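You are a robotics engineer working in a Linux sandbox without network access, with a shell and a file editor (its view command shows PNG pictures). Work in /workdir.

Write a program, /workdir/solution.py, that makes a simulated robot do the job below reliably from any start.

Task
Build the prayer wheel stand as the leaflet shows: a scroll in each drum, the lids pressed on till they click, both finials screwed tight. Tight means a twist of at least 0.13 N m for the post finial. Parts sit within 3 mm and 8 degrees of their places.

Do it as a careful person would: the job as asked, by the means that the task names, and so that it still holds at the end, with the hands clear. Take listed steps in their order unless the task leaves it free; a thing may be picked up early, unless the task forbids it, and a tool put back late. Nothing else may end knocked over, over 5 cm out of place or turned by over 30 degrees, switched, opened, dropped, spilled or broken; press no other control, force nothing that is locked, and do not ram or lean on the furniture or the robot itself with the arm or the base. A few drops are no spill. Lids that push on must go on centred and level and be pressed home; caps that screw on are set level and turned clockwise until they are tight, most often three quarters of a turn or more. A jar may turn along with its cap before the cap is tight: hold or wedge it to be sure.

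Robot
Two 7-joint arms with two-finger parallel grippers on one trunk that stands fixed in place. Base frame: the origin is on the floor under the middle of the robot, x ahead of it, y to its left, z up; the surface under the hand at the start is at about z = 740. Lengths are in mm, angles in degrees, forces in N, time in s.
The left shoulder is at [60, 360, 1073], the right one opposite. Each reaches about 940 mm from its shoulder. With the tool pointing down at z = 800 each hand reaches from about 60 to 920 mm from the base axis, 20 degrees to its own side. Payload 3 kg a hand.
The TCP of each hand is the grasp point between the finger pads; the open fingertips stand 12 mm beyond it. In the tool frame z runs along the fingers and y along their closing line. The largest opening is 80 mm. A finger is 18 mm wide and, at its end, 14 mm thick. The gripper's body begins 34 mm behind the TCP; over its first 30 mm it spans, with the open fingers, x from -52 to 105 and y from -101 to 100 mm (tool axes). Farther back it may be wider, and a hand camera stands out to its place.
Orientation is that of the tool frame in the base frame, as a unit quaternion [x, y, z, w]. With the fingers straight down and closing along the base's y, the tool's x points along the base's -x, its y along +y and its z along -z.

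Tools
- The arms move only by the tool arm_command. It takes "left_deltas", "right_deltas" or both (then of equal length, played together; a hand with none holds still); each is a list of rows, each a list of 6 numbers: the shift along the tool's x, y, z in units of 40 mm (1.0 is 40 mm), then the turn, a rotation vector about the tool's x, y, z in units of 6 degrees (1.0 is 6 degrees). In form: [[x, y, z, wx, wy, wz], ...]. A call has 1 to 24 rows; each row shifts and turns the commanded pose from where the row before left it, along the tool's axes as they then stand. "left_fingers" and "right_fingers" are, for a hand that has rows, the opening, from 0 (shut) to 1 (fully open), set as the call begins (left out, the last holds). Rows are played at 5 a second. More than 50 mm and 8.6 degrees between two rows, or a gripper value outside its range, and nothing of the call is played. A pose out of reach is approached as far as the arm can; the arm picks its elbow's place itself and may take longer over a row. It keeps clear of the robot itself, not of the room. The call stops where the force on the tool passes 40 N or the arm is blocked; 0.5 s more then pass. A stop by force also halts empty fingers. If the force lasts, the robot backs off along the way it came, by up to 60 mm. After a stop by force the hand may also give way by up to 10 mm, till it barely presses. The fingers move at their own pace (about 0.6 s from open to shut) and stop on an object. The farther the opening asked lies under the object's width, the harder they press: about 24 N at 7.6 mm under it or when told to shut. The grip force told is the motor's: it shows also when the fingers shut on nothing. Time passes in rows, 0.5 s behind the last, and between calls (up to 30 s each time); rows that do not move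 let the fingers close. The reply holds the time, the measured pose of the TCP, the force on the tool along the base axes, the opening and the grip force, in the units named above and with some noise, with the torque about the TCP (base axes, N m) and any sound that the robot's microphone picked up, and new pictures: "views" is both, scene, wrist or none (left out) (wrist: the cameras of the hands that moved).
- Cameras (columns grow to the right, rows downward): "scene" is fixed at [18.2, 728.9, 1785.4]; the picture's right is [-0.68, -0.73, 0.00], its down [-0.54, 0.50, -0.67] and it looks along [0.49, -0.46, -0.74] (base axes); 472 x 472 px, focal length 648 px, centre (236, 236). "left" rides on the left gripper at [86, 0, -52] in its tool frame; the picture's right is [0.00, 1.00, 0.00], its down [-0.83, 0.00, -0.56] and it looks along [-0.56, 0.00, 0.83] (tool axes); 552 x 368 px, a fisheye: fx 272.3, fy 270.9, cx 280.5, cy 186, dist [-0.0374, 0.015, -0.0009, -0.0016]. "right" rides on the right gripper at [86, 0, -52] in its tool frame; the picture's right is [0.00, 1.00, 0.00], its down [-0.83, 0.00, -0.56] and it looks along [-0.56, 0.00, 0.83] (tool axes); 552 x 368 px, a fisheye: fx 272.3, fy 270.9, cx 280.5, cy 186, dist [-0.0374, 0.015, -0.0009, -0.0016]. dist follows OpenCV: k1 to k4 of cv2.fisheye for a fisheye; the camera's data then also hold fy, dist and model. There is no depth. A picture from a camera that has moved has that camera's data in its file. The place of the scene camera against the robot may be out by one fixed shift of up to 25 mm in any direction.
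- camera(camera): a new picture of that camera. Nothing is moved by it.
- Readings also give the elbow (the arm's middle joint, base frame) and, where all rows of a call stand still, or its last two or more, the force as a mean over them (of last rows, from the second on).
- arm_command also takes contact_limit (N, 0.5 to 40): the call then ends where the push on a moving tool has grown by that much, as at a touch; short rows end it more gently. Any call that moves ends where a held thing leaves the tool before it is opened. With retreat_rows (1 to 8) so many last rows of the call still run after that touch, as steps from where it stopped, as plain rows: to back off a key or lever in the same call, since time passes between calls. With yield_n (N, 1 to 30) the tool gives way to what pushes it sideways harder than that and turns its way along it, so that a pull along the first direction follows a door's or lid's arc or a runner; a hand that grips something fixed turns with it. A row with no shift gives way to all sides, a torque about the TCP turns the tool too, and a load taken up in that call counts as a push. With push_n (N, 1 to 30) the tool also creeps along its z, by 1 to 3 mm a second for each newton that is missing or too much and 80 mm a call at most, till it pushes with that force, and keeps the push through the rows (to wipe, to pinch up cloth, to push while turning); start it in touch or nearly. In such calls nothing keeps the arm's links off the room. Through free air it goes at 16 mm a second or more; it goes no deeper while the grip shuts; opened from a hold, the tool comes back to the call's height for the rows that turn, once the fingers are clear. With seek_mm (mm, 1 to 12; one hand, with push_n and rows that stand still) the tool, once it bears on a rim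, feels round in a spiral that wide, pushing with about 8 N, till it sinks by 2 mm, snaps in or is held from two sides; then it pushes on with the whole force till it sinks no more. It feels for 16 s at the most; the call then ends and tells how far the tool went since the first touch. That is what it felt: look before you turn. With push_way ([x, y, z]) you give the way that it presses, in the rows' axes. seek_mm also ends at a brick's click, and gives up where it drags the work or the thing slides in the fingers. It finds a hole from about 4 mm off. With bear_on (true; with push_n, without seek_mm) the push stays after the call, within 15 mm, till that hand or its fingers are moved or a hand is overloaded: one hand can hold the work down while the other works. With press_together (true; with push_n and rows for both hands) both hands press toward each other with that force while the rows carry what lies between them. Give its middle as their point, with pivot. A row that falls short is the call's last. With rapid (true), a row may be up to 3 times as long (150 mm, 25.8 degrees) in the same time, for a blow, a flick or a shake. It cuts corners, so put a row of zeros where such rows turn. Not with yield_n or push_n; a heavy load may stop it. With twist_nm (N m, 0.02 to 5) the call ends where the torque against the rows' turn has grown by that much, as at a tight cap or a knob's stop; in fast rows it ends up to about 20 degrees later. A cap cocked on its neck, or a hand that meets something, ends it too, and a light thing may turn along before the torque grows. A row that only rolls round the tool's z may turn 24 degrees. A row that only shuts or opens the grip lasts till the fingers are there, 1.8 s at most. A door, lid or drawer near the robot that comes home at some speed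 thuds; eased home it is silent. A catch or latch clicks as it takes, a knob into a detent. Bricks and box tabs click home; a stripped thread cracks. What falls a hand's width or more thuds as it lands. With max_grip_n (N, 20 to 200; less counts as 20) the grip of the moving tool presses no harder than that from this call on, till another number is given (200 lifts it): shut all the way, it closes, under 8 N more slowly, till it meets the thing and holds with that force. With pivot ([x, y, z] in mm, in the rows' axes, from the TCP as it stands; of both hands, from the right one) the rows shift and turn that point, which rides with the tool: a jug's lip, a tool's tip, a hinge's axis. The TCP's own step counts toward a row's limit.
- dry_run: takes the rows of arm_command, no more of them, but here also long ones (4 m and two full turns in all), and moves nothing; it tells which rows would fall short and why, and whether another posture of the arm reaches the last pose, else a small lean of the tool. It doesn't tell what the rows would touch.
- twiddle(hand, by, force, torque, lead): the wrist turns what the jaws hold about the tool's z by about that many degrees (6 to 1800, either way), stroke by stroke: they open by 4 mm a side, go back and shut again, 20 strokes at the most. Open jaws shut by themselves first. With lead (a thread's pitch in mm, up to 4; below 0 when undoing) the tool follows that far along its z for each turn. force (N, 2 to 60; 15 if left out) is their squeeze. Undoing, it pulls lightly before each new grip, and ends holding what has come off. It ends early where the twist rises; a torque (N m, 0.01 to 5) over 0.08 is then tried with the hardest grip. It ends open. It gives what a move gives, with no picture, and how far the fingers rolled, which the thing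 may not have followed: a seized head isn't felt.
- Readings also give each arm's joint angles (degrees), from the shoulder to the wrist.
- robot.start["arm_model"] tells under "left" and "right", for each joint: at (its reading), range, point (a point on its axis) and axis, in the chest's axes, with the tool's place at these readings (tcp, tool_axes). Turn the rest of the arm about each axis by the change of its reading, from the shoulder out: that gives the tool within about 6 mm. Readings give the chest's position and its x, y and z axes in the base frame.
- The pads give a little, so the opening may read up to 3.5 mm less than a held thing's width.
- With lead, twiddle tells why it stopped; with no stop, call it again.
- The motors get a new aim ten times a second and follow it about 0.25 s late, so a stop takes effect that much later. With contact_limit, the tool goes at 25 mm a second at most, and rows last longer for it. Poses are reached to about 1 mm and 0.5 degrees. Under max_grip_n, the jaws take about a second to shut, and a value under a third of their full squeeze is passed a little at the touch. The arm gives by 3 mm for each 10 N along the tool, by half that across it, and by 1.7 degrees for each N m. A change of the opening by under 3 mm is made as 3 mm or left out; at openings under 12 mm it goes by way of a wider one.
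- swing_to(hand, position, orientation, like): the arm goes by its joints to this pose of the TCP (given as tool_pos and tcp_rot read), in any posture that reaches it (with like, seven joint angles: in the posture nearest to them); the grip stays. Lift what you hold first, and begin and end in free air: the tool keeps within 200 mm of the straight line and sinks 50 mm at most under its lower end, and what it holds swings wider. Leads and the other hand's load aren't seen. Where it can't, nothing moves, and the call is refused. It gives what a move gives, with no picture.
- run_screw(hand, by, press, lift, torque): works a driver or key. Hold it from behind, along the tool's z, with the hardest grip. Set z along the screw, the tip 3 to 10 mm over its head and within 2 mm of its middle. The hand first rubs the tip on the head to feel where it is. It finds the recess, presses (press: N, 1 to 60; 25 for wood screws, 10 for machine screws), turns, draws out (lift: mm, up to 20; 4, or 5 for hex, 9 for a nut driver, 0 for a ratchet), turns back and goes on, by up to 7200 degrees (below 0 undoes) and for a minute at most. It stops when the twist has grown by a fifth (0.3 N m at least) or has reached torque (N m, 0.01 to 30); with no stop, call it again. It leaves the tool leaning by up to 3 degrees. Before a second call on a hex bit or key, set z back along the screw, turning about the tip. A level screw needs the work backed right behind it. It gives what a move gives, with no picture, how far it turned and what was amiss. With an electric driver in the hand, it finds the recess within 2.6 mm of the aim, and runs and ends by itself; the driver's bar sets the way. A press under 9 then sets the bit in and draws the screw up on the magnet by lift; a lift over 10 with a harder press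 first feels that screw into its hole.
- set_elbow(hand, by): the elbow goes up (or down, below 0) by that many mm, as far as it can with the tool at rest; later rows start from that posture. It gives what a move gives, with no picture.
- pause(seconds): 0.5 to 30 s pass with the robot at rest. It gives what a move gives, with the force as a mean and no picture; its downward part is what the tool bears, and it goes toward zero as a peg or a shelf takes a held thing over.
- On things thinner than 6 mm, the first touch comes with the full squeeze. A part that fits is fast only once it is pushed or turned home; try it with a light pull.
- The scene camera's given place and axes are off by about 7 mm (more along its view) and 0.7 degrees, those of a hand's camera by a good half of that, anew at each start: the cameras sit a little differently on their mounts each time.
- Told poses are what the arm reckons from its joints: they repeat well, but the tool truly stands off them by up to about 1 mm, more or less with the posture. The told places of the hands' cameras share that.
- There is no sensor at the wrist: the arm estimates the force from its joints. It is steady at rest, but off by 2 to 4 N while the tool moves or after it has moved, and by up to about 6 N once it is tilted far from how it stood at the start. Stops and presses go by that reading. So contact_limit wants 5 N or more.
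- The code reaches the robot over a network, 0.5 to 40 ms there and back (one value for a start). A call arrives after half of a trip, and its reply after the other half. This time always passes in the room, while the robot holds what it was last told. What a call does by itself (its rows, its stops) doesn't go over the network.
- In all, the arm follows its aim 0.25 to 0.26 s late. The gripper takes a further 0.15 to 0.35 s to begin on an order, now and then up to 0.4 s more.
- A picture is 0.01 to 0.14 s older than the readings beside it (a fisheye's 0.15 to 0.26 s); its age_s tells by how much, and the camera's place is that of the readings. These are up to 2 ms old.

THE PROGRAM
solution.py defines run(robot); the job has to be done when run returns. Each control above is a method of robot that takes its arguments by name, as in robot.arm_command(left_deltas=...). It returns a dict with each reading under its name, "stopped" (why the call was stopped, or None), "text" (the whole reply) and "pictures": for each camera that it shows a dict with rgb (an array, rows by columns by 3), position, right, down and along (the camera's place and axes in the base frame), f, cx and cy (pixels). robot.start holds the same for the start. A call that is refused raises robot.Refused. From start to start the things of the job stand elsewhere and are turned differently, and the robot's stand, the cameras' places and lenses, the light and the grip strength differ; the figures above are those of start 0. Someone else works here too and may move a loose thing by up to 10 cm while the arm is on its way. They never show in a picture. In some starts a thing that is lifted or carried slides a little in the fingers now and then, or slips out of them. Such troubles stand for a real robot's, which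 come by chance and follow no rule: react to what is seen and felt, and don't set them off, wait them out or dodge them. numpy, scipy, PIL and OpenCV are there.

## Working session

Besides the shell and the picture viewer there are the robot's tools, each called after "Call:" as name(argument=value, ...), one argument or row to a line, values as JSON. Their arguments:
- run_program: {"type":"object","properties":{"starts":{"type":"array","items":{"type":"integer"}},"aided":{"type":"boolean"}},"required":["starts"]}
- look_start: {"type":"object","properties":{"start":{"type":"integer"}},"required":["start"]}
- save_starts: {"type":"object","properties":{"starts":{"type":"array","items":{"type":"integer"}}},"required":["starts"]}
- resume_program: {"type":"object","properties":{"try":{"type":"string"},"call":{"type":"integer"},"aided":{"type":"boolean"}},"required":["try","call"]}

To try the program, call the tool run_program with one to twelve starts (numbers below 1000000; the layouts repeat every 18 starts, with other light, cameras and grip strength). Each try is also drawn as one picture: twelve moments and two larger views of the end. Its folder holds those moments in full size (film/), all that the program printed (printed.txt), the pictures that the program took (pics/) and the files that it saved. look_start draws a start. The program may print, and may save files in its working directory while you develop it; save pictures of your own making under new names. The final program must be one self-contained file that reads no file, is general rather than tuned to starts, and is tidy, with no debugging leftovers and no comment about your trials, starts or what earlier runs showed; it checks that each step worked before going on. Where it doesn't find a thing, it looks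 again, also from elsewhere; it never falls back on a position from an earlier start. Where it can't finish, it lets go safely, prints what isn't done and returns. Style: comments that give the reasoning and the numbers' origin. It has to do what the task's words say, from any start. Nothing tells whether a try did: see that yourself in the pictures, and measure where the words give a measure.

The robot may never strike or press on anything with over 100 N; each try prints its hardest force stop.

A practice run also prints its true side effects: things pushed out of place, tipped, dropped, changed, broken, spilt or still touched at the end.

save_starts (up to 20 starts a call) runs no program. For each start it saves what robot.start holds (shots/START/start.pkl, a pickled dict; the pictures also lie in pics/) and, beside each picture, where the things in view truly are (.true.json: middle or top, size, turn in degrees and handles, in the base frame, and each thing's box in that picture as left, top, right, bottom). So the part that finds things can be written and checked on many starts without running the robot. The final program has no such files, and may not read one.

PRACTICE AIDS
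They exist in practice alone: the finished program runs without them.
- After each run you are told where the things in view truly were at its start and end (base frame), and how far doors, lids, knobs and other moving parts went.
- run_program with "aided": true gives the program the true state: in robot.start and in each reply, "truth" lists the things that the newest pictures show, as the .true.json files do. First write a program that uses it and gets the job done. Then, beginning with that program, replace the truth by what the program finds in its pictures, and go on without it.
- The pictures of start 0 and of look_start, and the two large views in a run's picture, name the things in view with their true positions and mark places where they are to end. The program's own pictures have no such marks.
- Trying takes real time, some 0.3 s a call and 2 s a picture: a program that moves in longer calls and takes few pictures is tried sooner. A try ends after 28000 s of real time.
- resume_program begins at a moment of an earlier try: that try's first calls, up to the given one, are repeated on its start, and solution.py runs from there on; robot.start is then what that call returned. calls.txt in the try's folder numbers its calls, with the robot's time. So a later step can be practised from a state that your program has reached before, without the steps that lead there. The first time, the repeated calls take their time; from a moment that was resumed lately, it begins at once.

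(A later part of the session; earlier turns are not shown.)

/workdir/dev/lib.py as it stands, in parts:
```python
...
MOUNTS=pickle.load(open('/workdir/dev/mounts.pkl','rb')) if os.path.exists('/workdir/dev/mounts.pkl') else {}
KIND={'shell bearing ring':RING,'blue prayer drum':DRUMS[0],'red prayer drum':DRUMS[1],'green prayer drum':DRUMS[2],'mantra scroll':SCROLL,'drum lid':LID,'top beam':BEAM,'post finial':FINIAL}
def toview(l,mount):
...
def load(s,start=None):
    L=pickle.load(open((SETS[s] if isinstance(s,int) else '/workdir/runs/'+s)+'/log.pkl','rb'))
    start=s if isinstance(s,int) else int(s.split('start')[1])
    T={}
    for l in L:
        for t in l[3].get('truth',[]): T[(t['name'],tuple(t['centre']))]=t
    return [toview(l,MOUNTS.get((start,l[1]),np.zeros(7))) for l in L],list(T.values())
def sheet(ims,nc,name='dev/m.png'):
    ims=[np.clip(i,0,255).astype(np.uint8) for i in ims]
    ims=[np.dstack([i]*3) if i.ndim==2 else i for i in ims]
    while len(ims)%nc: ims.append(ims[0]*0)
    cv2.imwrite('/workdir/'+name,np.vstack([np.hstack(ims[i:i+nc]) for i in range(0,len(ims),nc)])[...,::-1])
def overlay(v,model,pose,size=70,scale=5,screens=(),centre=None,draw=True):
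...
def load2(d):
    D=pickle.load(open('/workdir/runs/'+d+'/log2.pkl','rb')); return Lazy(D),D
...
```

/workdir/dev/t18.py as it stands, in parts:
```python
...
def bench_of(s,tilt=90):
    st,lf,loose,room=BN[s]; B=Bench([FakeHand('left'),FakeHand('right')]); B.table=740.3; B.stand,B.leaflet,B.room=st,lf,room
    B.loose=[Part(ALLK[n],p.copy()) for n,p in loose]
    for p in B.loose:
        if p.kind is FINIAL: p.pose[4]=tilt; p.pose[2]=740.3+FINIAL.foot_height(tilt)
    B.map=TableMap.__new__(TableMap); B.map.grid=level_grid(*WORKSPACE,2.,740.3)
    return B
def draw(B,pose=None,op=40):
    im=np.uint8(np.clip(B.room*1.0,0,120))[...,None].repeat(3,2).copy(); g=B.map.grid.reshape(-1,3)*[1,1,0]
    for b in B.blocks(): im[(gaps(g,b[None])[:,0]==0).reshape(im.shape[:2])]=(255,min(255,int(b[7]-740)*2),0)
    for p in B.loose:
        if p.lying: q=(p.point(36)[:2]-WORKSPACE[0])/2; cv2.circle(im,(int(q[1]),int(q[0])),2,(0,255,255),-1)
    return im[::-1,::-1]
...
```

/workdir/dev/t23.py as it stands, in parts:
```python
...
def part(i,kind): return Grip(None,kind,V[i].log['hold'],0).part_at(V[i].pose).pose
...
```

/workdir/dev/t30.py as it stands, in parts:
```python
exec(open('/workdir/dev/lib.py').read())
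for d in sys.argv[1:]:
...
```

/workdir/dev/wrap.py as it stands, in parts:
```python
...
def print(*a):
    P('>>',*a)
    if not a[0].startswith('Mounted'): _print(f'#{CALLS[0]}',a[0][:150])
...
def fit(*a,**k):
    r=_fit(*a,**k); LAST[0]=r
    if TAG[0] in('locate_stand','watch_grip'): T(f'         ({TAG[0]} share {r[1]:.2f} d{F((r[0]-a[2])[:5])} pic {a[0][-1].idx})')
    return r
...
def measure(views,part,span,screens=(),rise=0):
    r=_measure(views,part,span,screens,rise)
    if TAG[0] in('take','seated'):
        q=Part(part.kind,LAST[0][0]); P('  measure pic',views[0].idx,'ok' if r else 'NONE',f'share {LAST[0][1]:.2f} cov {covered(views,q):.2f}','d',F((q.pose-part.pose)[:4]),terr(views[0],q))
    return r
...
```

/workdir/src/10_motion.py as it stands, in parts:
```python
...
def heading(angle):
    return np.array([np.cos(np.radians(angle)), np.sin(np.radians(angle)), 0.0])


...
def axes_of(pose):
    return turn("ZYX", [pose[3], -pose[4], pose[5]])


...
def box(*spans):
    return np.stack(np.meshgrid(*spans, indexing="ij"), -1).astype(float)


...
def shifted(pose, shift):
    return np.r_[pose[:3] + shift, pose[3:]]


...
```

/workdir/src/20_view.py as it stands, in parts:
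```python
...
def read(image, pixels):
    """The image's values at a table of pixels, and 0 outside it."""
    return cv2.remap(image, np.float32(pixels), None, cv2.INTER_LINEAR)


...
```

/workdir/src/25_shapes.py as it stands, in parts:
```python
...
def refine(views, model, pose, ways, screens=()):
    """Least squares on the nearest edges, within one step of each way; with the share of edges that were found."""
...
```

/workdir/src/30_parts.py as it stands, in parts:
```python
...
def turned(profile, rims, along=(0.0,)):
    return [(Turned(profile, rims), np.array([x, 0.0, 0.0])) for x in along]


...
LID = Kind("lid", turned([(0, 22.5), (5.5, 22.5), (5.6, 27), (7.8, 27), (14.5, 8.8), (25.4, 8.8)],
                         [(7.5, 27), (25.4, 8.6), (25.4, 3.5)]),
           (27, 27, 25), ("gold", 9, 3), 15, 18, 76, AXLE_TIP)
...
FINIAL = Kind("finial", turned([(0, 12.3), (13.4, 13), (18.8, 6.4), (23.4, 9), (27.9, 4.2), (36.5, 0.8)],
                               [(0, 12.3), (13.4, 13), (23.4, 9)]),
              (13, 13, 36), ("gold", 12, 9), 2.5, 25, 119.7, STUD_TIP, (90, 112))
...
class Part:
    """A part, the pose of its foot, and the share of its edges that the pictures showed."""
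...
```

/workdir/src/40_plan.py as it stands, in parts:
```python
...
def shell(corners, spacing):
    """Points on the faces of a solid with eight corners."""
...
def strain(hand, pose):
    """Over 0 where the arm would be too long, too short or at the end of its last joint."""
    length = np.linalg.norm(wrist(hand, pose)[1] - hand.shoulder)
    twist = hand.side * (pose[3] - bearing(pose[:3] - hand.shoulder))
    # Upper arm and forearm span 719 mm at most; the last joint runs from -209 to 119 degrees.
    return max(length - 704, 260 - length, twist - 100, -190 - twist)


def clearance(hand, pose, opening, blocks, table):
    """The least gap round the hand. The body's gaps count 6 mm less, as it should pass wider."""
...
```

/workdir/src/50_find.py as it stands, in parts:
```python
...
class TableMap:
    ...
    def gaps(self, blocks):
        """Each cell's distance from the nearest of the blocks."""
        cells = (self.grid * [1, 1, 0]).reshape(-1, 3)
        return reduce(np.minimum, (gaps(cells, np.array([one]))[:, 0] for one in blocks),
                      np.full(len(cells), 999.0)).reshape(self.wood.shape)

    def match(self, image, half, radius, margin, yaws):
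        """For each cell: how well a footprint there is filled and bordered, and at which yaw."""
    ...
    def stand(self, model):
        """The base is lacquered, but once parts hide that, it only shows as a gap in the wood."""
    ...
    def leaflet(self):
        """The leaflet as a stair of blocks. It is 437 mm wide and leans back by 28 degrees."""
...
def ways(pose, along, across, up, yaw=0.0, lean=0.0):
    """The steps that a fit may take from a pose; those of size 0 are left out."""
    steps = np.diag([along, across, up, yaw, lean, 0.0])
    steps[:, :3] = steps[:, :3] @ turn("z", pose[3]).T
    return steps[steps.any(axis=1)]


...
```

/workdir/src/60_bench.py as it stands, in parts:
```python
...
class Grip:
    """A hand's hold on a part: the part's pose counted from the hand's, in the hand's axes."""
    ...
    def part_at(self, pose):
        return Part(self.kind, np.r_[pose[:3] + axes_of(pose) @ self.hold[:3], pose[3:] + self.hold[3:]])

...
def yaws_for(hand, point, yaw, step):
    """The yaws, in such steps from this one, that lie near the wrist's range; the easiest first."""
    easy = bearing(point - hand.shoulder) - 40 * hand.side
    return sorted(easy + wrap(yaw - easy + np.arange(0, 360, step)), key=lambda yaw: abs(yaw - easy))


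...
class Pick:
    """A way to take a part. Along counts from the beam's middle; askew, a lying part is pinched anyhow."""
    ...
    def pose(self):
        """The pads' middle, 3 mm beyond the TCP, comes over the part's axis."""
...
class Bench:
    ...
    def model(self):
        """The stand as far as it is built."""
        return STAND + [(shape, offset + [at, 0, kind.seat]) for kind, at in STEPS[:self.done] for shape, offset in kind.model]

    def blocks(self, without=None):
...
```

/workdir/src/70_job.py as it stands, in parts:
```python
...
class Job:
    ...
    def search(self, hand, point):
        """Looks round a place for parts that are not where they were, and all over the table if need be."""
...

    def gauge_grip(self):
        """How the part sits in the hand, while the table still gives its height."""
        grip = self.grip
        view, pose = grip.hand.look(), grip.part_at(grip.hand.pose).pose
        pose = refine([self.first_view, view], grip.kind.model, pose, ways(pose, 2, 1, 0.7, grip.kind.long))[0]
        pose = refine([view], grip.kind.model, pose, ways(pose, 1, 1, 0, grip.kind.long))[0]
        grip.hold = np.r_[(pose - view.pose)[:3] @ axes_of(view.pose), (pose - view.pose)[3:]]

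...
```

```bash
cd /workdir && cat > dev/t32.py <<'E'
exec(open('/workdir/dev/t18.py').read().split("if __name__")[0])
B=bench_of(7)
ims=[cv2.resize(draw(bench_of(s)),None,fx=1.1,fy=1.1,interpolation=cv2.INTER_NEAREST) for s in (7,6,8,10)]
sheet(ims,2)
print(B.stand)
for p in B.loose: print(p.kind.name,p.pose)
for b in B.leaflet[:2]: print(b)
E
python3 dev/t32.py
```

```text
[750.63 100.68 740.87 -89.99   0.     0.  ]
beam [643.61  97.79 740.36 -83.13   0.     0.  ]
blue drum [852.81 343.72 741.15   0.     0.     0.  ]
red drum [703.28 310.35 740.87   0.     0.     0.  ]
green drum [583.97 324.11 739.85   0.     0.     0.  ]
scroll [706.47 441.94 740.59   0.     0.     0.  ]
scroll [792.81 485.36 740.63   0.     0.     0.  ]
scroll [840.17 255.53 740.49   0.     0.     0.  ]
lid [ 569.88 -120.55  740.08    0.      0.      0.  ]
lid [ 580.31 -216.88  740.24    0.      0.      0.  ]
lid [ 744.19 -182.62  740.63    0.      0.      0.  ]
finial [ 622.41 -317.93  753.3    31.84   90.      0.  ]
finial [849.91  21.31 753.3   94.23  90.     0.  ]
ring [ 811.06 -199.23  740.36    0.      0.      0.  ]
ring [ 863.37 -207.04  740.48    0.      0.      0.  ]
ring [569.18 146.25 739.88   0.     0.     0.  ]
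[937.05 163.83   1.    -0.05   5.   222.     0.   759.11]
[947.03 163.31   1.    -0.05   5.   222.     0.   777.91]
```

View /workdir/dev/m.png

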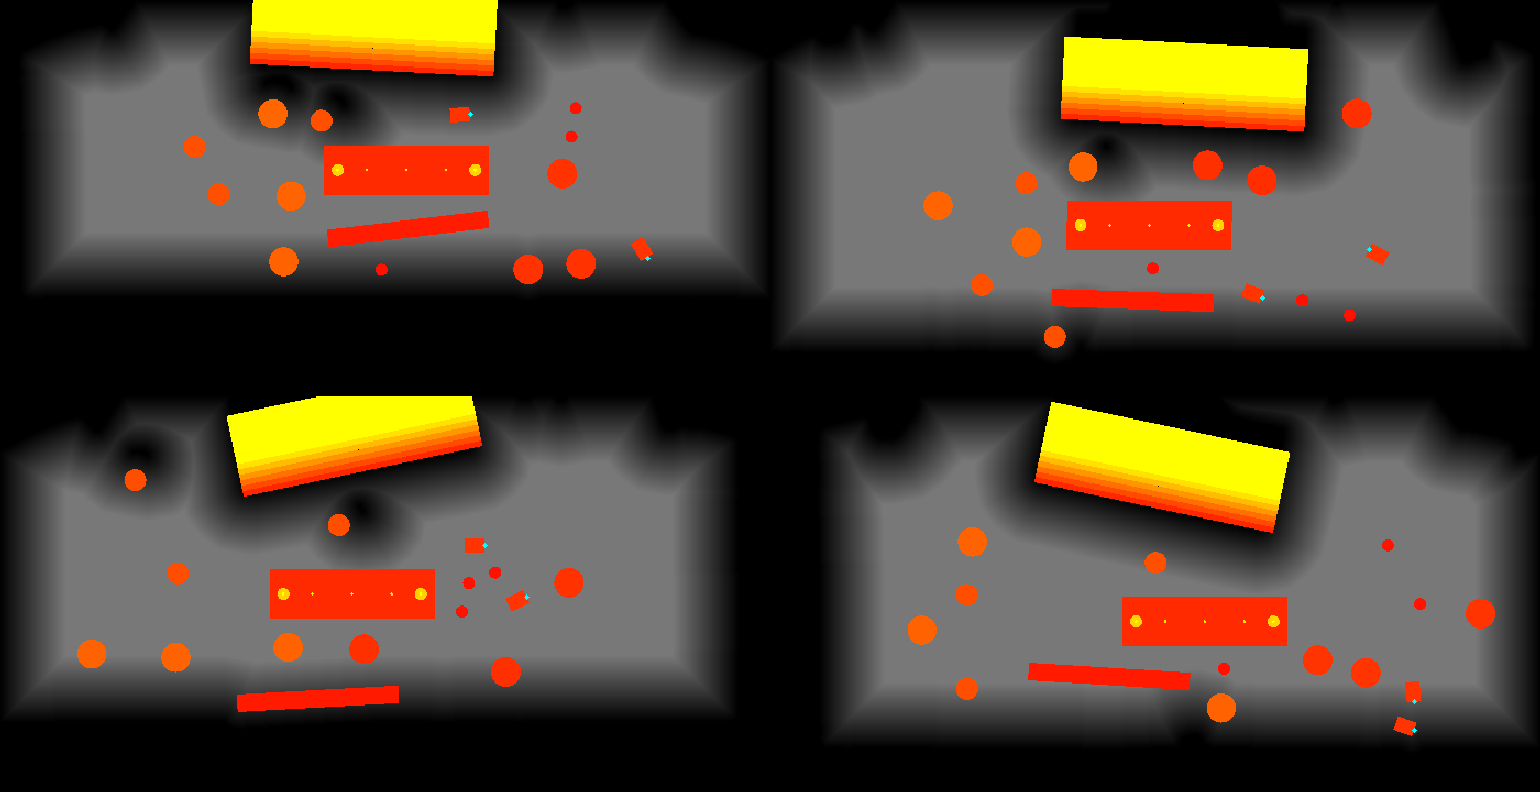

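```bash
cd /workdir && cat > dev/t32.py <<'E'
exec(open('/workdir/dev/t18.py').read().split("if __name__")[0])
B=bench_of(7)
f=[p for p in B.loose if p.kind is FINIAL and p.pose[0]>800][0]
st=B.stand.copy()
def best(B,f,rolls=(0,)):
    bl=np.array(B.blocks(f)); out=[]
    for h in B.hands:
        for lean in range(-60,41,5):
            for yaw in yaws_for(h,f.middle,f.pose[3],5):
                p=Pick(f,h,yaw,lean,0,True)
                s=strain(h,p.pose)
                if s>12: continue
                c=clearance(h,p.pose,p.opening,bl,B.table)
                out.append((min(c,3-s/2),h.name,lean,round(yaw),round(s,1),round(c,1)))
    return sorted(out,reverse=True)[:3]
print(best(B,f))
for d in (20,30,45):
  for a in (90,135,180):
    B.stand=shifted(st,d*heading(a)); print(d,a,best(B,f)[:2], 'free',round(gaps(B.stand[:3]+shell(box((-150,150),(-45,45),(0,20)),10)@axes_of(B.stand).T,np.array([p.block for p in B.loose])).min(),1))
E
time python3 dev/t32.py
```

```text
[(np.float64(-5.221607149843523), 'right', -30, 219, np.float64(11.2), np.float64(-5.2)), (np.float64(-5.705650439123929), 'left', -30, -191, np.float64(7.4), np.float64(-5.7)), (np.float64(-5.965432195587306), 'right', -30, 214, np.float64(10.0), np.float64(-6.0))]
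20 90 [(np.float64(-5.031795557705992), 'right', -30, 214, np.float64(10.0), np.float64(-5.0)), (np.float64(-5.468811191317519), 'right', -30, 209, np.float64(9.3), np.float64(-5.5))] free 13.2
20 135 [(np.float64(-0.6889263880941598), 'left', -30, -191, np.float64(7.4), np.float64(-0.6)), (np.float64(-0.6947177402830507), 'left', -30, -196, np.float64(6.3), np.float64(-0.7))] free 15.6
20 180 [(np.float64(-0.6534565783203412), 'left', -30, -196, np.float64(6.3), np.float64(-0.7)), (np.float64(-0.6889263880941598), 'left', -30, -191, np.float64(7.4), np.float64(2.1))] free 9.1
30 90 [(np.float64(-2.9369826758908637), 'right', -30, 209, np.float64(9.3), np.float64(-2.9)), (np.float64(-5.882577734909891), 'right', -30, 204, np.float64(9.2), np.float64(-5.9))] free 3.3
30 135 [(np.float64(0.7352465704244366), 'right', -35, 219, np.float64(4.5), np.float64(1.7)), (np.float64(-1.325757554348863), 'right', -35, 204, np.float64(2.5), np.float64(-1.3))] free 9.5
30 180 [(np.float64(1.3159821652584682), 'right', -35, 214, np.float64(3.3), np.float64(1.3)), (np.float64(-0.15337969565166532), 'right', -40, 214, np.float64(-0.5), np.float64(-0.2))] free 0.0
45 90 [(np.float64(-4.997950774399617), 'right', -30, 199, np.float64(9.4), np.float64(-5.0)), (np.float64(-5.317270861978615), 'right', -30, 194, np.float64(10.2), np.float64(-5.3))] free 0.0
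45 135 [(np.float64(3.1441677610045), 'right', -40, 204, np.float64(-2.0), np.float64(3.1)), (np.float64(1.749950033414848), 'right', -35, 204, np.float64(2.5), np.float64(6.4))] free 0.2
45 180 [(np.float64(0.7632031118060354), 'right', 35, 39, np.float64(4.5), np.float64(2.0)), (np.float64(0.7352465704244366), 'right', -35, 219, np.float64(4.5), np.float64(2.0))] free 0.0
real	0m4.778s
user	0m4.880s
sys	0m0.040s
```

```bash
cd /workdir && grep -n "Trouble" runs/02[34]*/trace.txt | cut -c1-200; grep -A1 "SEARCH" runs/02[234]*/trace.txt | grep -v "^--" | cut -c1-210 | head -70
```

```text
runs/024_start16/trace.txt:54:#99   >> Trouble with the ring: the right hand was stopped: stopped in row 6 (right hand): the held thing left the tool; the commanded pose is now the measured one.
runs/024_start16/trace.txt:258:#324  >> Trouble with the lid: the right hand was stopped: stopped in row 5 (right hand): the held thing left the tool; the commanded pose is now the measured one.
runs/024_start3/trace.txt:205:#258  >> Trouble with the lid: the left hand does not get there.
runs/024_start3/trace.txt:208:#304  >> Trouble with the lid: the left hand does not get there.
runs/022_start1/trace.txt:#62   SEARCH [781.1 357.8 744.8]
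runs/022_start1/trace.txt-#69     near: [('green drum', '[703 506 740 0 0 0]'), ('scroll', '[837 484 740 0 0 0]'), ('ring', '[814 267 740 0 0 0]')] missing []
runs/023_start2/trace.txt:#345  SEARCH [714.5 6.7 753.6]
runs/023_start2/trace.txt-#353    near: [('finial', '[550 -67 754 212 90 0]'), ('finial', '[669 -51 758 180 112 0]')] missing []
runs/024_start13/trace.txt:#450  SEARCH [634.3 361.7 753.8]
runs/024_start13/trace.txt-#457    near: [('finial', '[660 359 754 322 90 0]')] missing []
runs/024_start16/trace.txt:#63   SEARCH [463.3 -220.5 744.8]
runs/024_start16/trace.txt-#70     near: [('lid', '[570 -109 740 0 0 0]'), ('lid', '[650 -224 740 0 0 0]'), ('ring', '[577 -181 740 0 0 0]'), ('ring', '[482 -301 740 0 0 0]')] missing []
runs/024_start16/trace.txt:#441  SEARCH [705.8 -158.9 753.3]
runs/024_start16/trace.txt-#448    near: [('finial', '[678 -165 753 215 90 0]')] missing []
runs/024_start16/trace.txt:#480  SEARCH [720.9 339.9 758.3]
runs/024_start16/trace.txt-#487    near: [('finial', '[725 328 753 19 90 0]')] missing []
runs/024_start3/trace.txt:#58   SEARCH [528.1 28.7 747.1]
runs/024_start3/trace.txt-#65     near: [('finial', '[560 -130 753 -30 90 0]'), ('beam', '[506 116 740 -104 0 0]')] missing []
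runs/024_start3/trace.txt:#508  SEARCH [590.5 -207.9 753.1]
runs/024_start3/trace.txt-#515    near: [('finial', '[587 -186 753 125 90 0]')] missing []
runs/024_start9/trace.txt:#420  SEARCH [624.3 -9.2 753.2]
runs/024_start9/trace.txt-#427    near: [('finial', '[632 8 753 79 90 0]')] missing []
```

```bash
cd /workdir && grep "taken\|take " runs/024_start3/trace.txt | cut -c1-170; python3 - <<'E'
import pickle
s=pickle.load(open('/workdir/shots/3/start.pkl','rb'))
import pprint; pprint.pprint(s['arm_model']['left'],width=200)
E
```

```text
#42   take finial [765.0 -10.6 753.1 313.3 90.0] left [-2 0]  t 72
#48     taken op 29.3 miss [0.2 -0.1 -0.3 -0.2] j [37 72 -18 51 20 59 18]
#53   take beam [528.1 28.7 740.1 -103.9 0.0] left [-104 0]  t 107
#65   take ring [639.5 -230.8 740.1 0.0 0.0] right [60 0]  t 36
#72     taken op 21.1 miss [-0.2 0.6 -0.2 0.1] j [2 39 9 115 -13 27 -39]
#85   take ring [570.9 -226.7 740.1 0.0 0.0] left [-210 0]  t 134
#93     taken op 20.4 miss [-0.7 0.0 0.2 -0.1] j [47 70 3 54 -3 56 -160]
#106  take ring [836.6 -196.0 740.1 0.0 0.0] right [35 10]  t 170
#115    taken op 21.1 miss [-0.1 -0.3 -0.1 -0.2] j [12 67 -2 63 8 42 -28]
#120  take ring [780.3 -209.7 740.1 60.2 -0.0] right [50 0]  t 234
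#127    taken op 20.9 miss [0.2 0.1 -0.1 0.2] j [13 59 -2 75 2 46 -40]
#140  take blue drum [632.7 384.2 740.1 0.0 0.0] left [-40 0]  t 213
#148    taken op 51.6 miss [0.1 -0.7 -0.2 0.1] j [127 -49 -130 116 -58 44 -6]
#161  take red drum [594.3 492.4 740.1 0.0 0.0] left [-25 0]  t 300
#167    taken op 53.3 miss [0.2 -0.4 -0.5 0.0] j [110 -50 -126 121 -62 44 1]
#180  take green drum [527.9 304.4 740.1 0.0 0.0] left [-45 0]  t 332
#185    taken op 53.0 miss [0.4 0.1 -0.1 0.1] j [118 -49 -119 135 -73 44 10]
#198  take scroll [446.5 275.7 740.1 0.0 0.0] left [-50 0]  t 362
#203    taken op 38.6 miss [-0.6 0.2 0.0 -0.1] j [102 -72 -107 147 -94 65 17]
#216  take scroll [722.2 276.6 740.1 0.0 0.0] left [-60 0]  t 392
#222    taken op 39.1 miss [0.3 -0.1 0.3 -0.0] j [134 -81 -108 92 -81 71 -16]
#235  take scroll [822.3 447.6 740.1 0.0 0.0] left [-35 0]  t 424
#241    taken op 38.4 miss [-0.6 0.1 -0.5 -0.2] j [141 -86 -112 58 -74 74 -19]
#255  take lid [473.4 -249.6 740.1 0.0 0.0] left [-95 0]  t 460
#301  take lid [473.4 -249.5 740.1 0.0 0.0] left [-95 0]  t 536
#344  take lid [537.7 -349.9 740.1 0.0 0.0] right [40 0]  t 589
#350    taken op 18.0 miss [0.5 0.8 -0.2 0.3] j [11 26 -8 139 12 15 -48]
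#367  take lid [473.3 -249.5 740.1 0.0 0.0] left [-95 0]  t 633
#374    taken op 18.0 miss [-0.2 0.4 0.8 0.2] j [59 57 -4 75 4 48 -41]
#392  take lid [685.9 -377.2 740.1 0.0 0.0] right [40 0]  t 674
#399    taken op 17.0 miss [0.3 -0.8 -0.4 -0.0] j [19 43 -21 107 26 34 -58]
#416  take beam [506.4 116.0 740.1 -104.3 0.0] left [-104 0]  t 722
#425    taken op 31.9 miss [-0.1 0.9 0.0 0.2] j [58 34 -24 131 38 22 -103]
#438  take finial [553.0 -137.6 753.1 290.2 90.0] left [-105 0]  t 795
#444    taken op 24.7 miss [-0.5 0.0 -0.5 0.0] j [66 54 -25 90 30 42 -77]
#449  take finial [539.6 -130.1 753.1 -30.1 89.9] left [-30 30]  t 817
#456    taken op 24.5 miss [-0.2 -0.1 -0.3 0.2] j [86 59 -34 104 63 5 -8]
#461  take finial [539.1 -130.2 740.1 -119.8 0.0] left [-100 0]  t 840
#468    taken op 25.2 miss [-0.2 0.4 -0.5 0.0] j [67 54 -25 91 30 42 -71]
#490  take finial [605.6 -173.0 753.1 163.1 90.0] left [-62 0]  t 1096
#496    taken op 29.0 miss [-0.3 -0.2 -0.7 -0.1] j [36 71 15 54 -17 57 -12]
#501  take finial [590.3 -189.9 753.1 -89.5 -90.1] right [90 30]  t 766
#515  take finial [587.0 -186.1 753.1 125.1 90.0] right [125 30]  t 1143
#522    taken op 24.5 miss [0.4 0.1 0.6 0.0] j [128 -79 -114 109 -53 59 -89]
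#528  take finial [599.7 -200.2 740.1 -29.7 0.0] left [-230 0]  t 1121
#539    taken op 25.2 miss [0.4 0.1 0.3 -0.2] j [34 72 23 53 -26 59 -175]
{'at': [26.48, 4.57, 7.91, 112.5, -0.7, 62.94, 34.67],
 'axis': [[0.0, 0.0, -1.0], [0.4459, 0.8951, 0.0], [-0.0713, 0.0355, -0.9968], [0.5645, 0.8253, -0.011], [-0.7325, 0.507, 0.4543], [0.5691, 0.8223, -0.0001], [-0.0005, 0.0005, 1.0]],
 'point': [[60.0, 360.0, 0.0], [60.0, 360.0, 0.0], [82.5, 348.8, 315.0], [150.4, 302.3, 308.5], [463.0, 87.1, 207.5], [463.0, 87.1, 207.5], [535.4, 37.0, 100.6]],
 'range': [[-164.0, 164.0], [-99.0, 99.0], [-164.0, 164.0], [6.0, 174.0], [-164.0, 164.0], [-33.0, 179.0], [-209.0, 119.0]],
 'slides': [False, False, False, False, False, False, False],
 'tcp': [535.5, 36.9, 0.6],
 'tool_axes': [[-1.0, 0.0003, -0.0005], [0.0003, 1.0, -0.0005], [0.0005, -0.0005, -1.0]]}
```

```bash
cd /workdir && ls runs/021_start0 runs/021_start0/film runs/024_start9; cat runs/021_start0/printed.txt | tail -5 | cut -c1-300
```

```text
runs/021_start0:
calls.txt
film
film.png
log2.pkl
pics
printed.txt
solution.py

runs/021_start0/film:
00_0s.png
01_23s.png
02_63s.png
03_95s.png
04_119s.png
05_152s.png
06_215s.png
07_265s.png
08_328s.png
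09_405s.png
10_558s.png
11_647s.png

runs/024_start9:
calls.txt
film
film.png
log2.pkl
pics
printed.txt
solution.py
trace.txt
Trouble with the lid: the base is not seen.
Trouble with the lid: the base is not seen.
Trouble with the lid: the base is not seen.
Not mounted: lid, lid, lid, beam, finial, finial.
#377  real 528 s; pics 136
```

View /workdir/runs/021_start0/film.png

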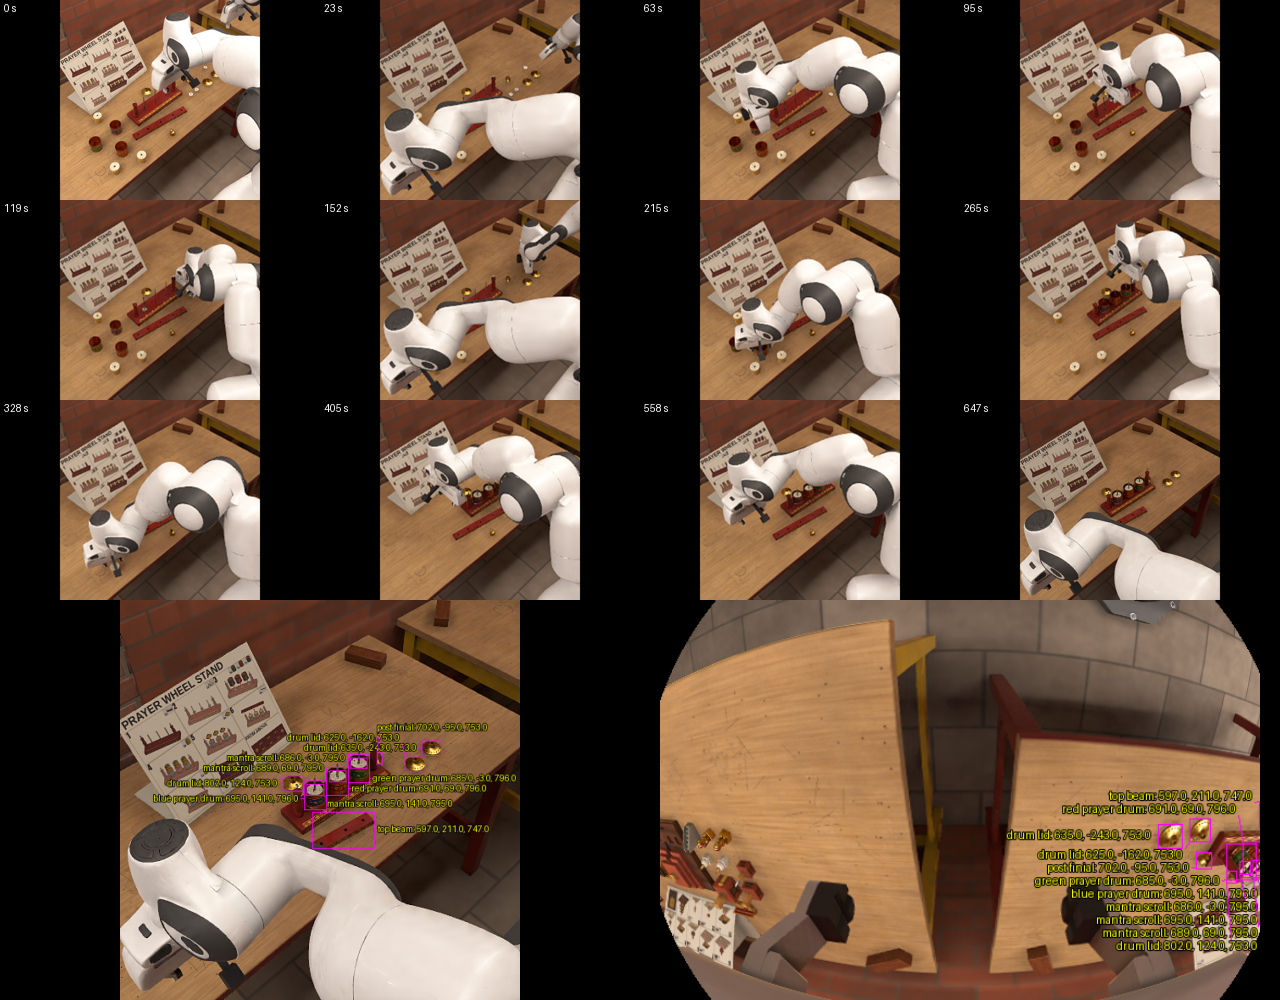

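```bash
cd /workdir && cat > dev/t33.py <<'E'
exec(open('/workdir/dev/lib.py').read())
def change(view,kind,hold):
    grip=Grip(None,kind,hold,0); part=grip.part_at(view.pose)
    swing = grip.part_at(view.pose + [0, 0, 0, 0, 3, 0]).pose - part.pose
    pose, share = fit([view], kind.model, part.pose, np.vstack([ways(part.pose, 0, 0.5, 12), swing]))
    return (pose-part.pose)[[2,4]],share
for d in sorted(glob.glob('/workdir/runs/02[34]_*')):
    V,D=load2(os.path.basename(d)); L=D['log']
    for i,l in enumerate(L):
        if l['tag']=='gauge_grip' and l.get('kind')=='lid' and L[i+1]['tag']=='thread':
            hold=L[i+1]['hold']; out=[change(V[j],LID,hold) for j in (i,i+1,i+2) if L[j]['hold'] is not None]
            print(os.path.basename(d),i,hold.round(1),' | '.join(f'{c[0]:5.1f} {c[1]:5.1f} ({s:.2f})' for c,s in out))
E
python3 dev/t33.py
```

```text
023_start2 65 [  0.4  -0.1 -26.8   0.    0.1   0.1]  -0.0  -3.6 (0.95) |   0.2  -3.1 (0.88) |   0.4  -3.3 (0.88)
023_start2 70 [  0.2   0.1 -27.6   0.    0.    0.3]   0.0  -2.6 (0.90) |   0.3  -3.5 (0.76) |   0.2  -2.5 (0.82)
023_start2 76 [ -0.8  -0.1 -26.7   0.   -0.2  -0.1]   0.0  -3.3 (0.82) |  -0.1  -2.9 (0.75) |   0.4  -2.9 (0.85)
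023_start5 65 [  0.3   0.3 -27.5   0.    0.2   0.1]   0.1  -2.9 (0.97) |   0.0  -3.2 (0.79) |  -0.2  -2.3 (0.81)
023_start5 70 [  0.7   0.2 -26.3   0.    0.3   0.2]  -0.0  -3.2 (0.96) |  -0.7  -2.5 (0.74) |  -0.6  -2.6 (0.83)
023_start5 76 [  0.1  -0.1 -27.6   0.    0.1  -0.2]   0.1  -3.2 (0.99) |  -0.2  -3.0 (0.76) |   0.3  -2.9 (0.83)
024_start13 70 [  1.1  -0.6 -27.6   0.    0.2  -0.1]  -0.0  -0.9 (0.85) |  -0.3  -2.9 (0.84) |  -0.2  -0.6 (0.66)
024_start13 75 [  0.7  -0.1 -28.1   0.    0.    0. ]   0.0  -1.2 (0.83) |  -0.1  -2.7 (0.90) |  -0.1  -2.6 (0.89)
024_start13 81 [  1.   -0.2 -28.4   0.    0.    0. ]   0.1  -3.1 (0.86) |   0.6  -1.7 (0.64) |   0.2  -2.9 (0.78)
024_start16 88 [  0.4   0.3 -27.    0.   -0.2   0. ]   0.1  -3.0 (0.88) |  -0.2  -2.0 (0.82) |   0.1  -2.4 (0.81)
024_start16 93 [ -1.    0.6 -27.    0.    0.    0. ]   0.1  -3.0 (0.90) |  -0.3  -3.6 (0.77) |   0.0  -3.1 (0.79)
024_start16 118 [  0.8  -0.3 -26.5   0.   -0.2  -0.3]   0.0  -2.3 (0.87) |  -0.4  -2.8 (0.84) |  -0.3  -2.9 (0.87)
024_start3 106 [ -0.6   0.5 -27.    0.   -0.2   0.2]   0.0  -2.1 (0.84) |   0.1  -3.6 (0.79) |  -0.2  -2.9 (0.86)
024_start3 111 [  0.8   0.2 -28.3   0.   -0.    0.2]   0.1  -3.1 (0.95) |  -0.2  -2.7 (0.78) |   0.2  -2.8 (0.82)
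024_start3 116 [  0.6   0.3 -27.    0.    0.    0. ]   0.0  -2.0 (0.86) |   0.4  -3.0 (0.83) |   0.1  -2.4 (0.86)
024_start9 67 [  0.2   0.  -28.    0.   -0.2   0. ]   0.2  -3.3 (0.93) |   0.0  -4.7 (0.84) |  -0.2  -3.7 (0.81)
024_start9 72 [ -0.1  -0.1 -27.8   0.    0.1   0.1]   0.1  -5.4 (0.82) |   0.1  -5.4 (0.76) |  -0.1  -4.4 (0.75)
024_start9 77 [  0.6  -0.4 -27.    0.    0.1  -0.1]   0.1  -3.1 (0.83) |  -0.2  -3.2 (0.76) |   0.0  -3.5 (0.70)
```

```bash
cd /workdir && cat > dev/t34.py <<'E'
exec(open('/workdir/dev/lib.py').read())
ims=[]
for d,i in (('023_start2',65),('024_start9',72),('024_start9',73)):
    V,D=load2(d); L=D['log']; v=V[i]; hold=L[i+1]['hold'] if L[i]['tag']=='gauge_grip' else L[i]['hold']
    p=Grip(None,LID,hold,0).part_at(v.pose)
    ims+=[overlay(v,LID.model,p.pose,60,4.2,draw=False),overlay(v,LID.model,p.pose,60,4.2)]
sheet(ims[::2]+ims[1::2],3)
E
python3 dev/t34.py
```

```text
(no output)
```

View /workdir/dev/m.png

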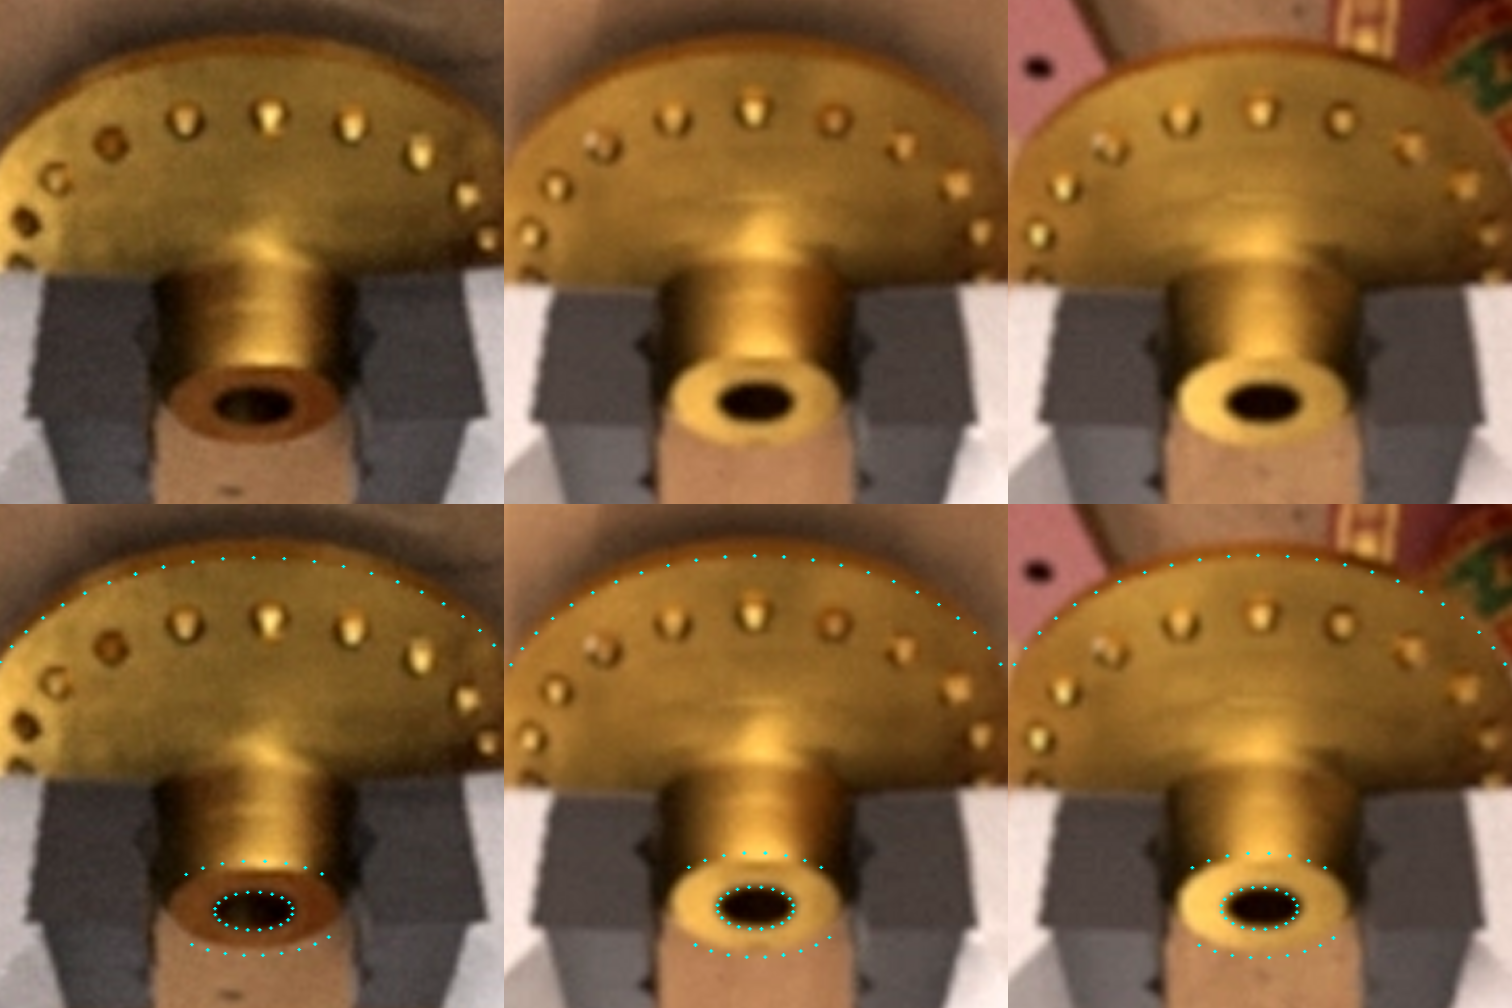

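```bash
cd /workdir && cat > dev/t33.py <<'E'
exec(open('/workdir/dev/lib.py').read())
def change(view,kind,hold):
    grip=Grip(None,kind,hold,0); part=grip.part_at(view.pose)
    swing = grip.part_at(view.pose + [0, 0, 0, 0, 3, 0]).pose - part.pose
    pose, share = fit([view], kind.model, part.pose, np.vstack([ways(part.pose, 0, 0.5, 12), swing]))
    return np.r_[(pose-part.pose)[[2,4]],share]
S=[]
for d in sorted(glob.glob('/workdir/runs/02[34]_*')):
    V,D=load2(os.path.basename(d)); L=D['log']; n=0
    for i,l in enumerate(L):
        if l['tag']=='gauge_grip' and l.get('kind')=='lid' and L[i+1]['tag']=='thread' and n<2:
            n+=1; S.append((l['hold'],[V[j] for j in (i-1,i,i+1,i+2)]))
prof=LID.model[0][0].profile
for rims in ([(7.5,27),(25.4,8.6),(25.4,3.5)],[(7.5,27),(25.4,7.4),(25.4,3.3)],[(5.6,27),(7.5,27),(25.4,7.4),(25.4,3.3)],[(5.6,27),(25.4,7.4),(25.4,3.3)],[(5.2,27),(7.2,27),(25.4,7.4),(25.4,3.3)],[(5.0,27),(7.0,27),(25.4,7.4),(25.4,3.3)],[(5.0,27),(25.4,7.4),(25.4,3.3)]):
    LID.model=turned([(0, 22.5), (4.9, 22.5), (5.0, 26.9), (7.0, 26.9), (14.5, 8.8), (24,8.8),(25.4, 7.4)],rims); out=[];hs=[];ts=[]
    for hold,(v0,v1,v2,v3) in S:
        pose=Grip(None,LID,hold,0).part_at(v1.pose).pose
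        q=measure([v0],Part(LID,pose.copy()),8); 
        c=[np.array(t['centre'])-q.middle for t in v0.truth if t['name']=='drum lid']; ts.append([*(min(c,key=np.linalg.norm)@axes_of(v0.pose))[:2],q.share])
        pose = refine([v0, v1], LID.model, pose, ways(pose, 2, 1, 0.7, 0))[0]
        pose = refine([v1], LID.model, pose, ways(pose, 1, 1, 0, 0))[0]
        h=np.r_[(pose - v1.pose)[:3] @ axes_of(v1.pose), (pose - v1.pose)[3:]]; hs.append((h-hold)[:3])
        out+=[change(v,LID,h) for v in (v2,v3)]
    print(rims,'\n   slide',np.mean(out,0),np.std(out,0),'hold',np.mean(hs,0),np.std(hs,0),'true',np.mean(ts,0),np.std(ts,0))
E
python3 dev/t33.py
```

```text
[(7.5, 27), (25.4, 8.6), (25.4, 3.5)] 
   slide [-0.06 -3.05  0.81] [0.25 0.93 0.05] hold [ 0.28  0.1  -0.19] [0.23 0.31 0.34] true [-0.09 -0.23  0.78] [0.29 0.57 0.05]
[(7.5, 27), (25.4, 7.4), (25.4, 3.3)] 
   slide [-0.2   0.95  0.8 ] [0.26 0.26 0.05] hold [ 0.16  0.09 -0.09] [0.26 0.32 0.35] true [-0.05 -0.24  0.88] [0.32 0.58 0.04]
[(5.6, 27), (7.5, 27), (25.4, 7.4), (25.4, 3.3)] 
   slide [-0.19  0.42  0.82] [0.27 0.43 0.04] hold [ 0.21  0.09 -0.19] [0.26 0.33 0.32] true [-0.19 -0.24  0.82] [0.33 0.59 0.03]
[(5.6, 27), (25.4, 7.4), (25.4, 3.3)] 
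   slide [-0.22  0.32  0.87] [0.4  1.21 0.1 ] hold [ 0.51  0.08 -0.39] [0.48 0.33 0.32] true [-0.47 -0.25  0.77] [0.54 0.57 0.05]
[(5.2, 27), (7.2, 27), (25.4, 7.4), (25.4, 3.3)] 
   slide [-0.19  0.29  0.81] [0.27 0.45 0.03] hold [ 0.46  0.09 -0.28] [0.25 0.32 0.31] true [-0.3  -0.24  0.81] [0.35 0.59 0.03]
[(5.0, 27), (7.0, 27), (25.4, 7.4), (25.4, 3.3)] 
   slide [-0.2   0.16  0.81] [0.27 0.5  0.03] hold [ 0.62  0.08 -0.34] [0.24 0.32 0.3 ] true [-0.38 -0.24  0.8 ] [0.35 0.59 0.03]
[(5.0, 27), (25.4, 7.4), (25.4, 3.3)] 
   slide [-0.13  0.72  0.9 ] [0.25 0.49 0.03] hold [ 0.72  0.06 -0.52] [0.28 0.3  0.2 ] true [-0.51 -0.25  0.72] [0.69 0.56 0.06]
```

```bash
cd /workdir && python3 - <<'E'
import re,glob,numpy as np,collections
R=collections.defaultdict(list)
for f in glob.glob('runs/02[34]*/trace.txt'):
    k=None
    for l in open(f):
        m=re.match(r'#\d+\s+take (\w+)',l)
        if m: k=m.group(1)
        m=re.search(r'watch_grip share ([\d.]+) d\[(.*)\]',l)
        if m: R[k if k not in('blue','red','green') else 'drum'].append([float(m.group(1))]+[float(x) for x in m.group(2).split()])
np.set_printoptions(precision=2,suppress=True)
for k,v in R.items():
    v=np.array(v)[:,[0,3,5]]; print(k,len(v),'med',np.median(v,0),'p5',np.percentile(v,5,0),'p95',np.percentile(v,95,0),'min',v.min(0),'max',v.max(0))
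E
```

```text
ring 36 med [ 0.95  0.1  -1.3 ] p5 [ 0.92 -0.3  -1.8 ] p95 [ 0.98  0.8  -0.5 ] min [ 0.87 -0.3  -1.8 ] max [ 1.   0.8 -0.2]
drum 36 med [0.8 0.  0.3] p5 [ 0.69 -0.53 -0.03] p95 [0.86 0.33 0.5 ] min [ 0.64 -0.6  -0.1 ] max [0.87 0.6  0.6 ]
scroll 36 med [ 0.76  0.1  -0.75] p5 [ 0.7  -0.55 -2.1 ] p95 [0.82 0.55 0.12] min [ 0.68 -1.2  -2.4 ] max [0.83 0.7  0.4 ]
lid 36 med [ 0.82  0.   -2.85] p5 [ 0.72 -0.45 -3.95] p95 [ 0.89  0.43 -1.45] min [ 0.65 -0.7  -5.5 ] max [0.9 0.6 1. ]
beam 14 med [0.91 0.   0.  ] p5 [ 0.88 -0.34 -0.88] p95 [0.97 0.33 0.2 ] min [ 0.88 -0.4  -2.5 ] max [0.98 0.4  0.2 ]
finial 24 med [0.85 0.25 1.85] p5 [ 0.76 -0.28 -0.96] p95 [0.9 0.5 3. ] min [ 0.71 -0.3  -1.4 ] max [0.91 0.7  3.  ]
```

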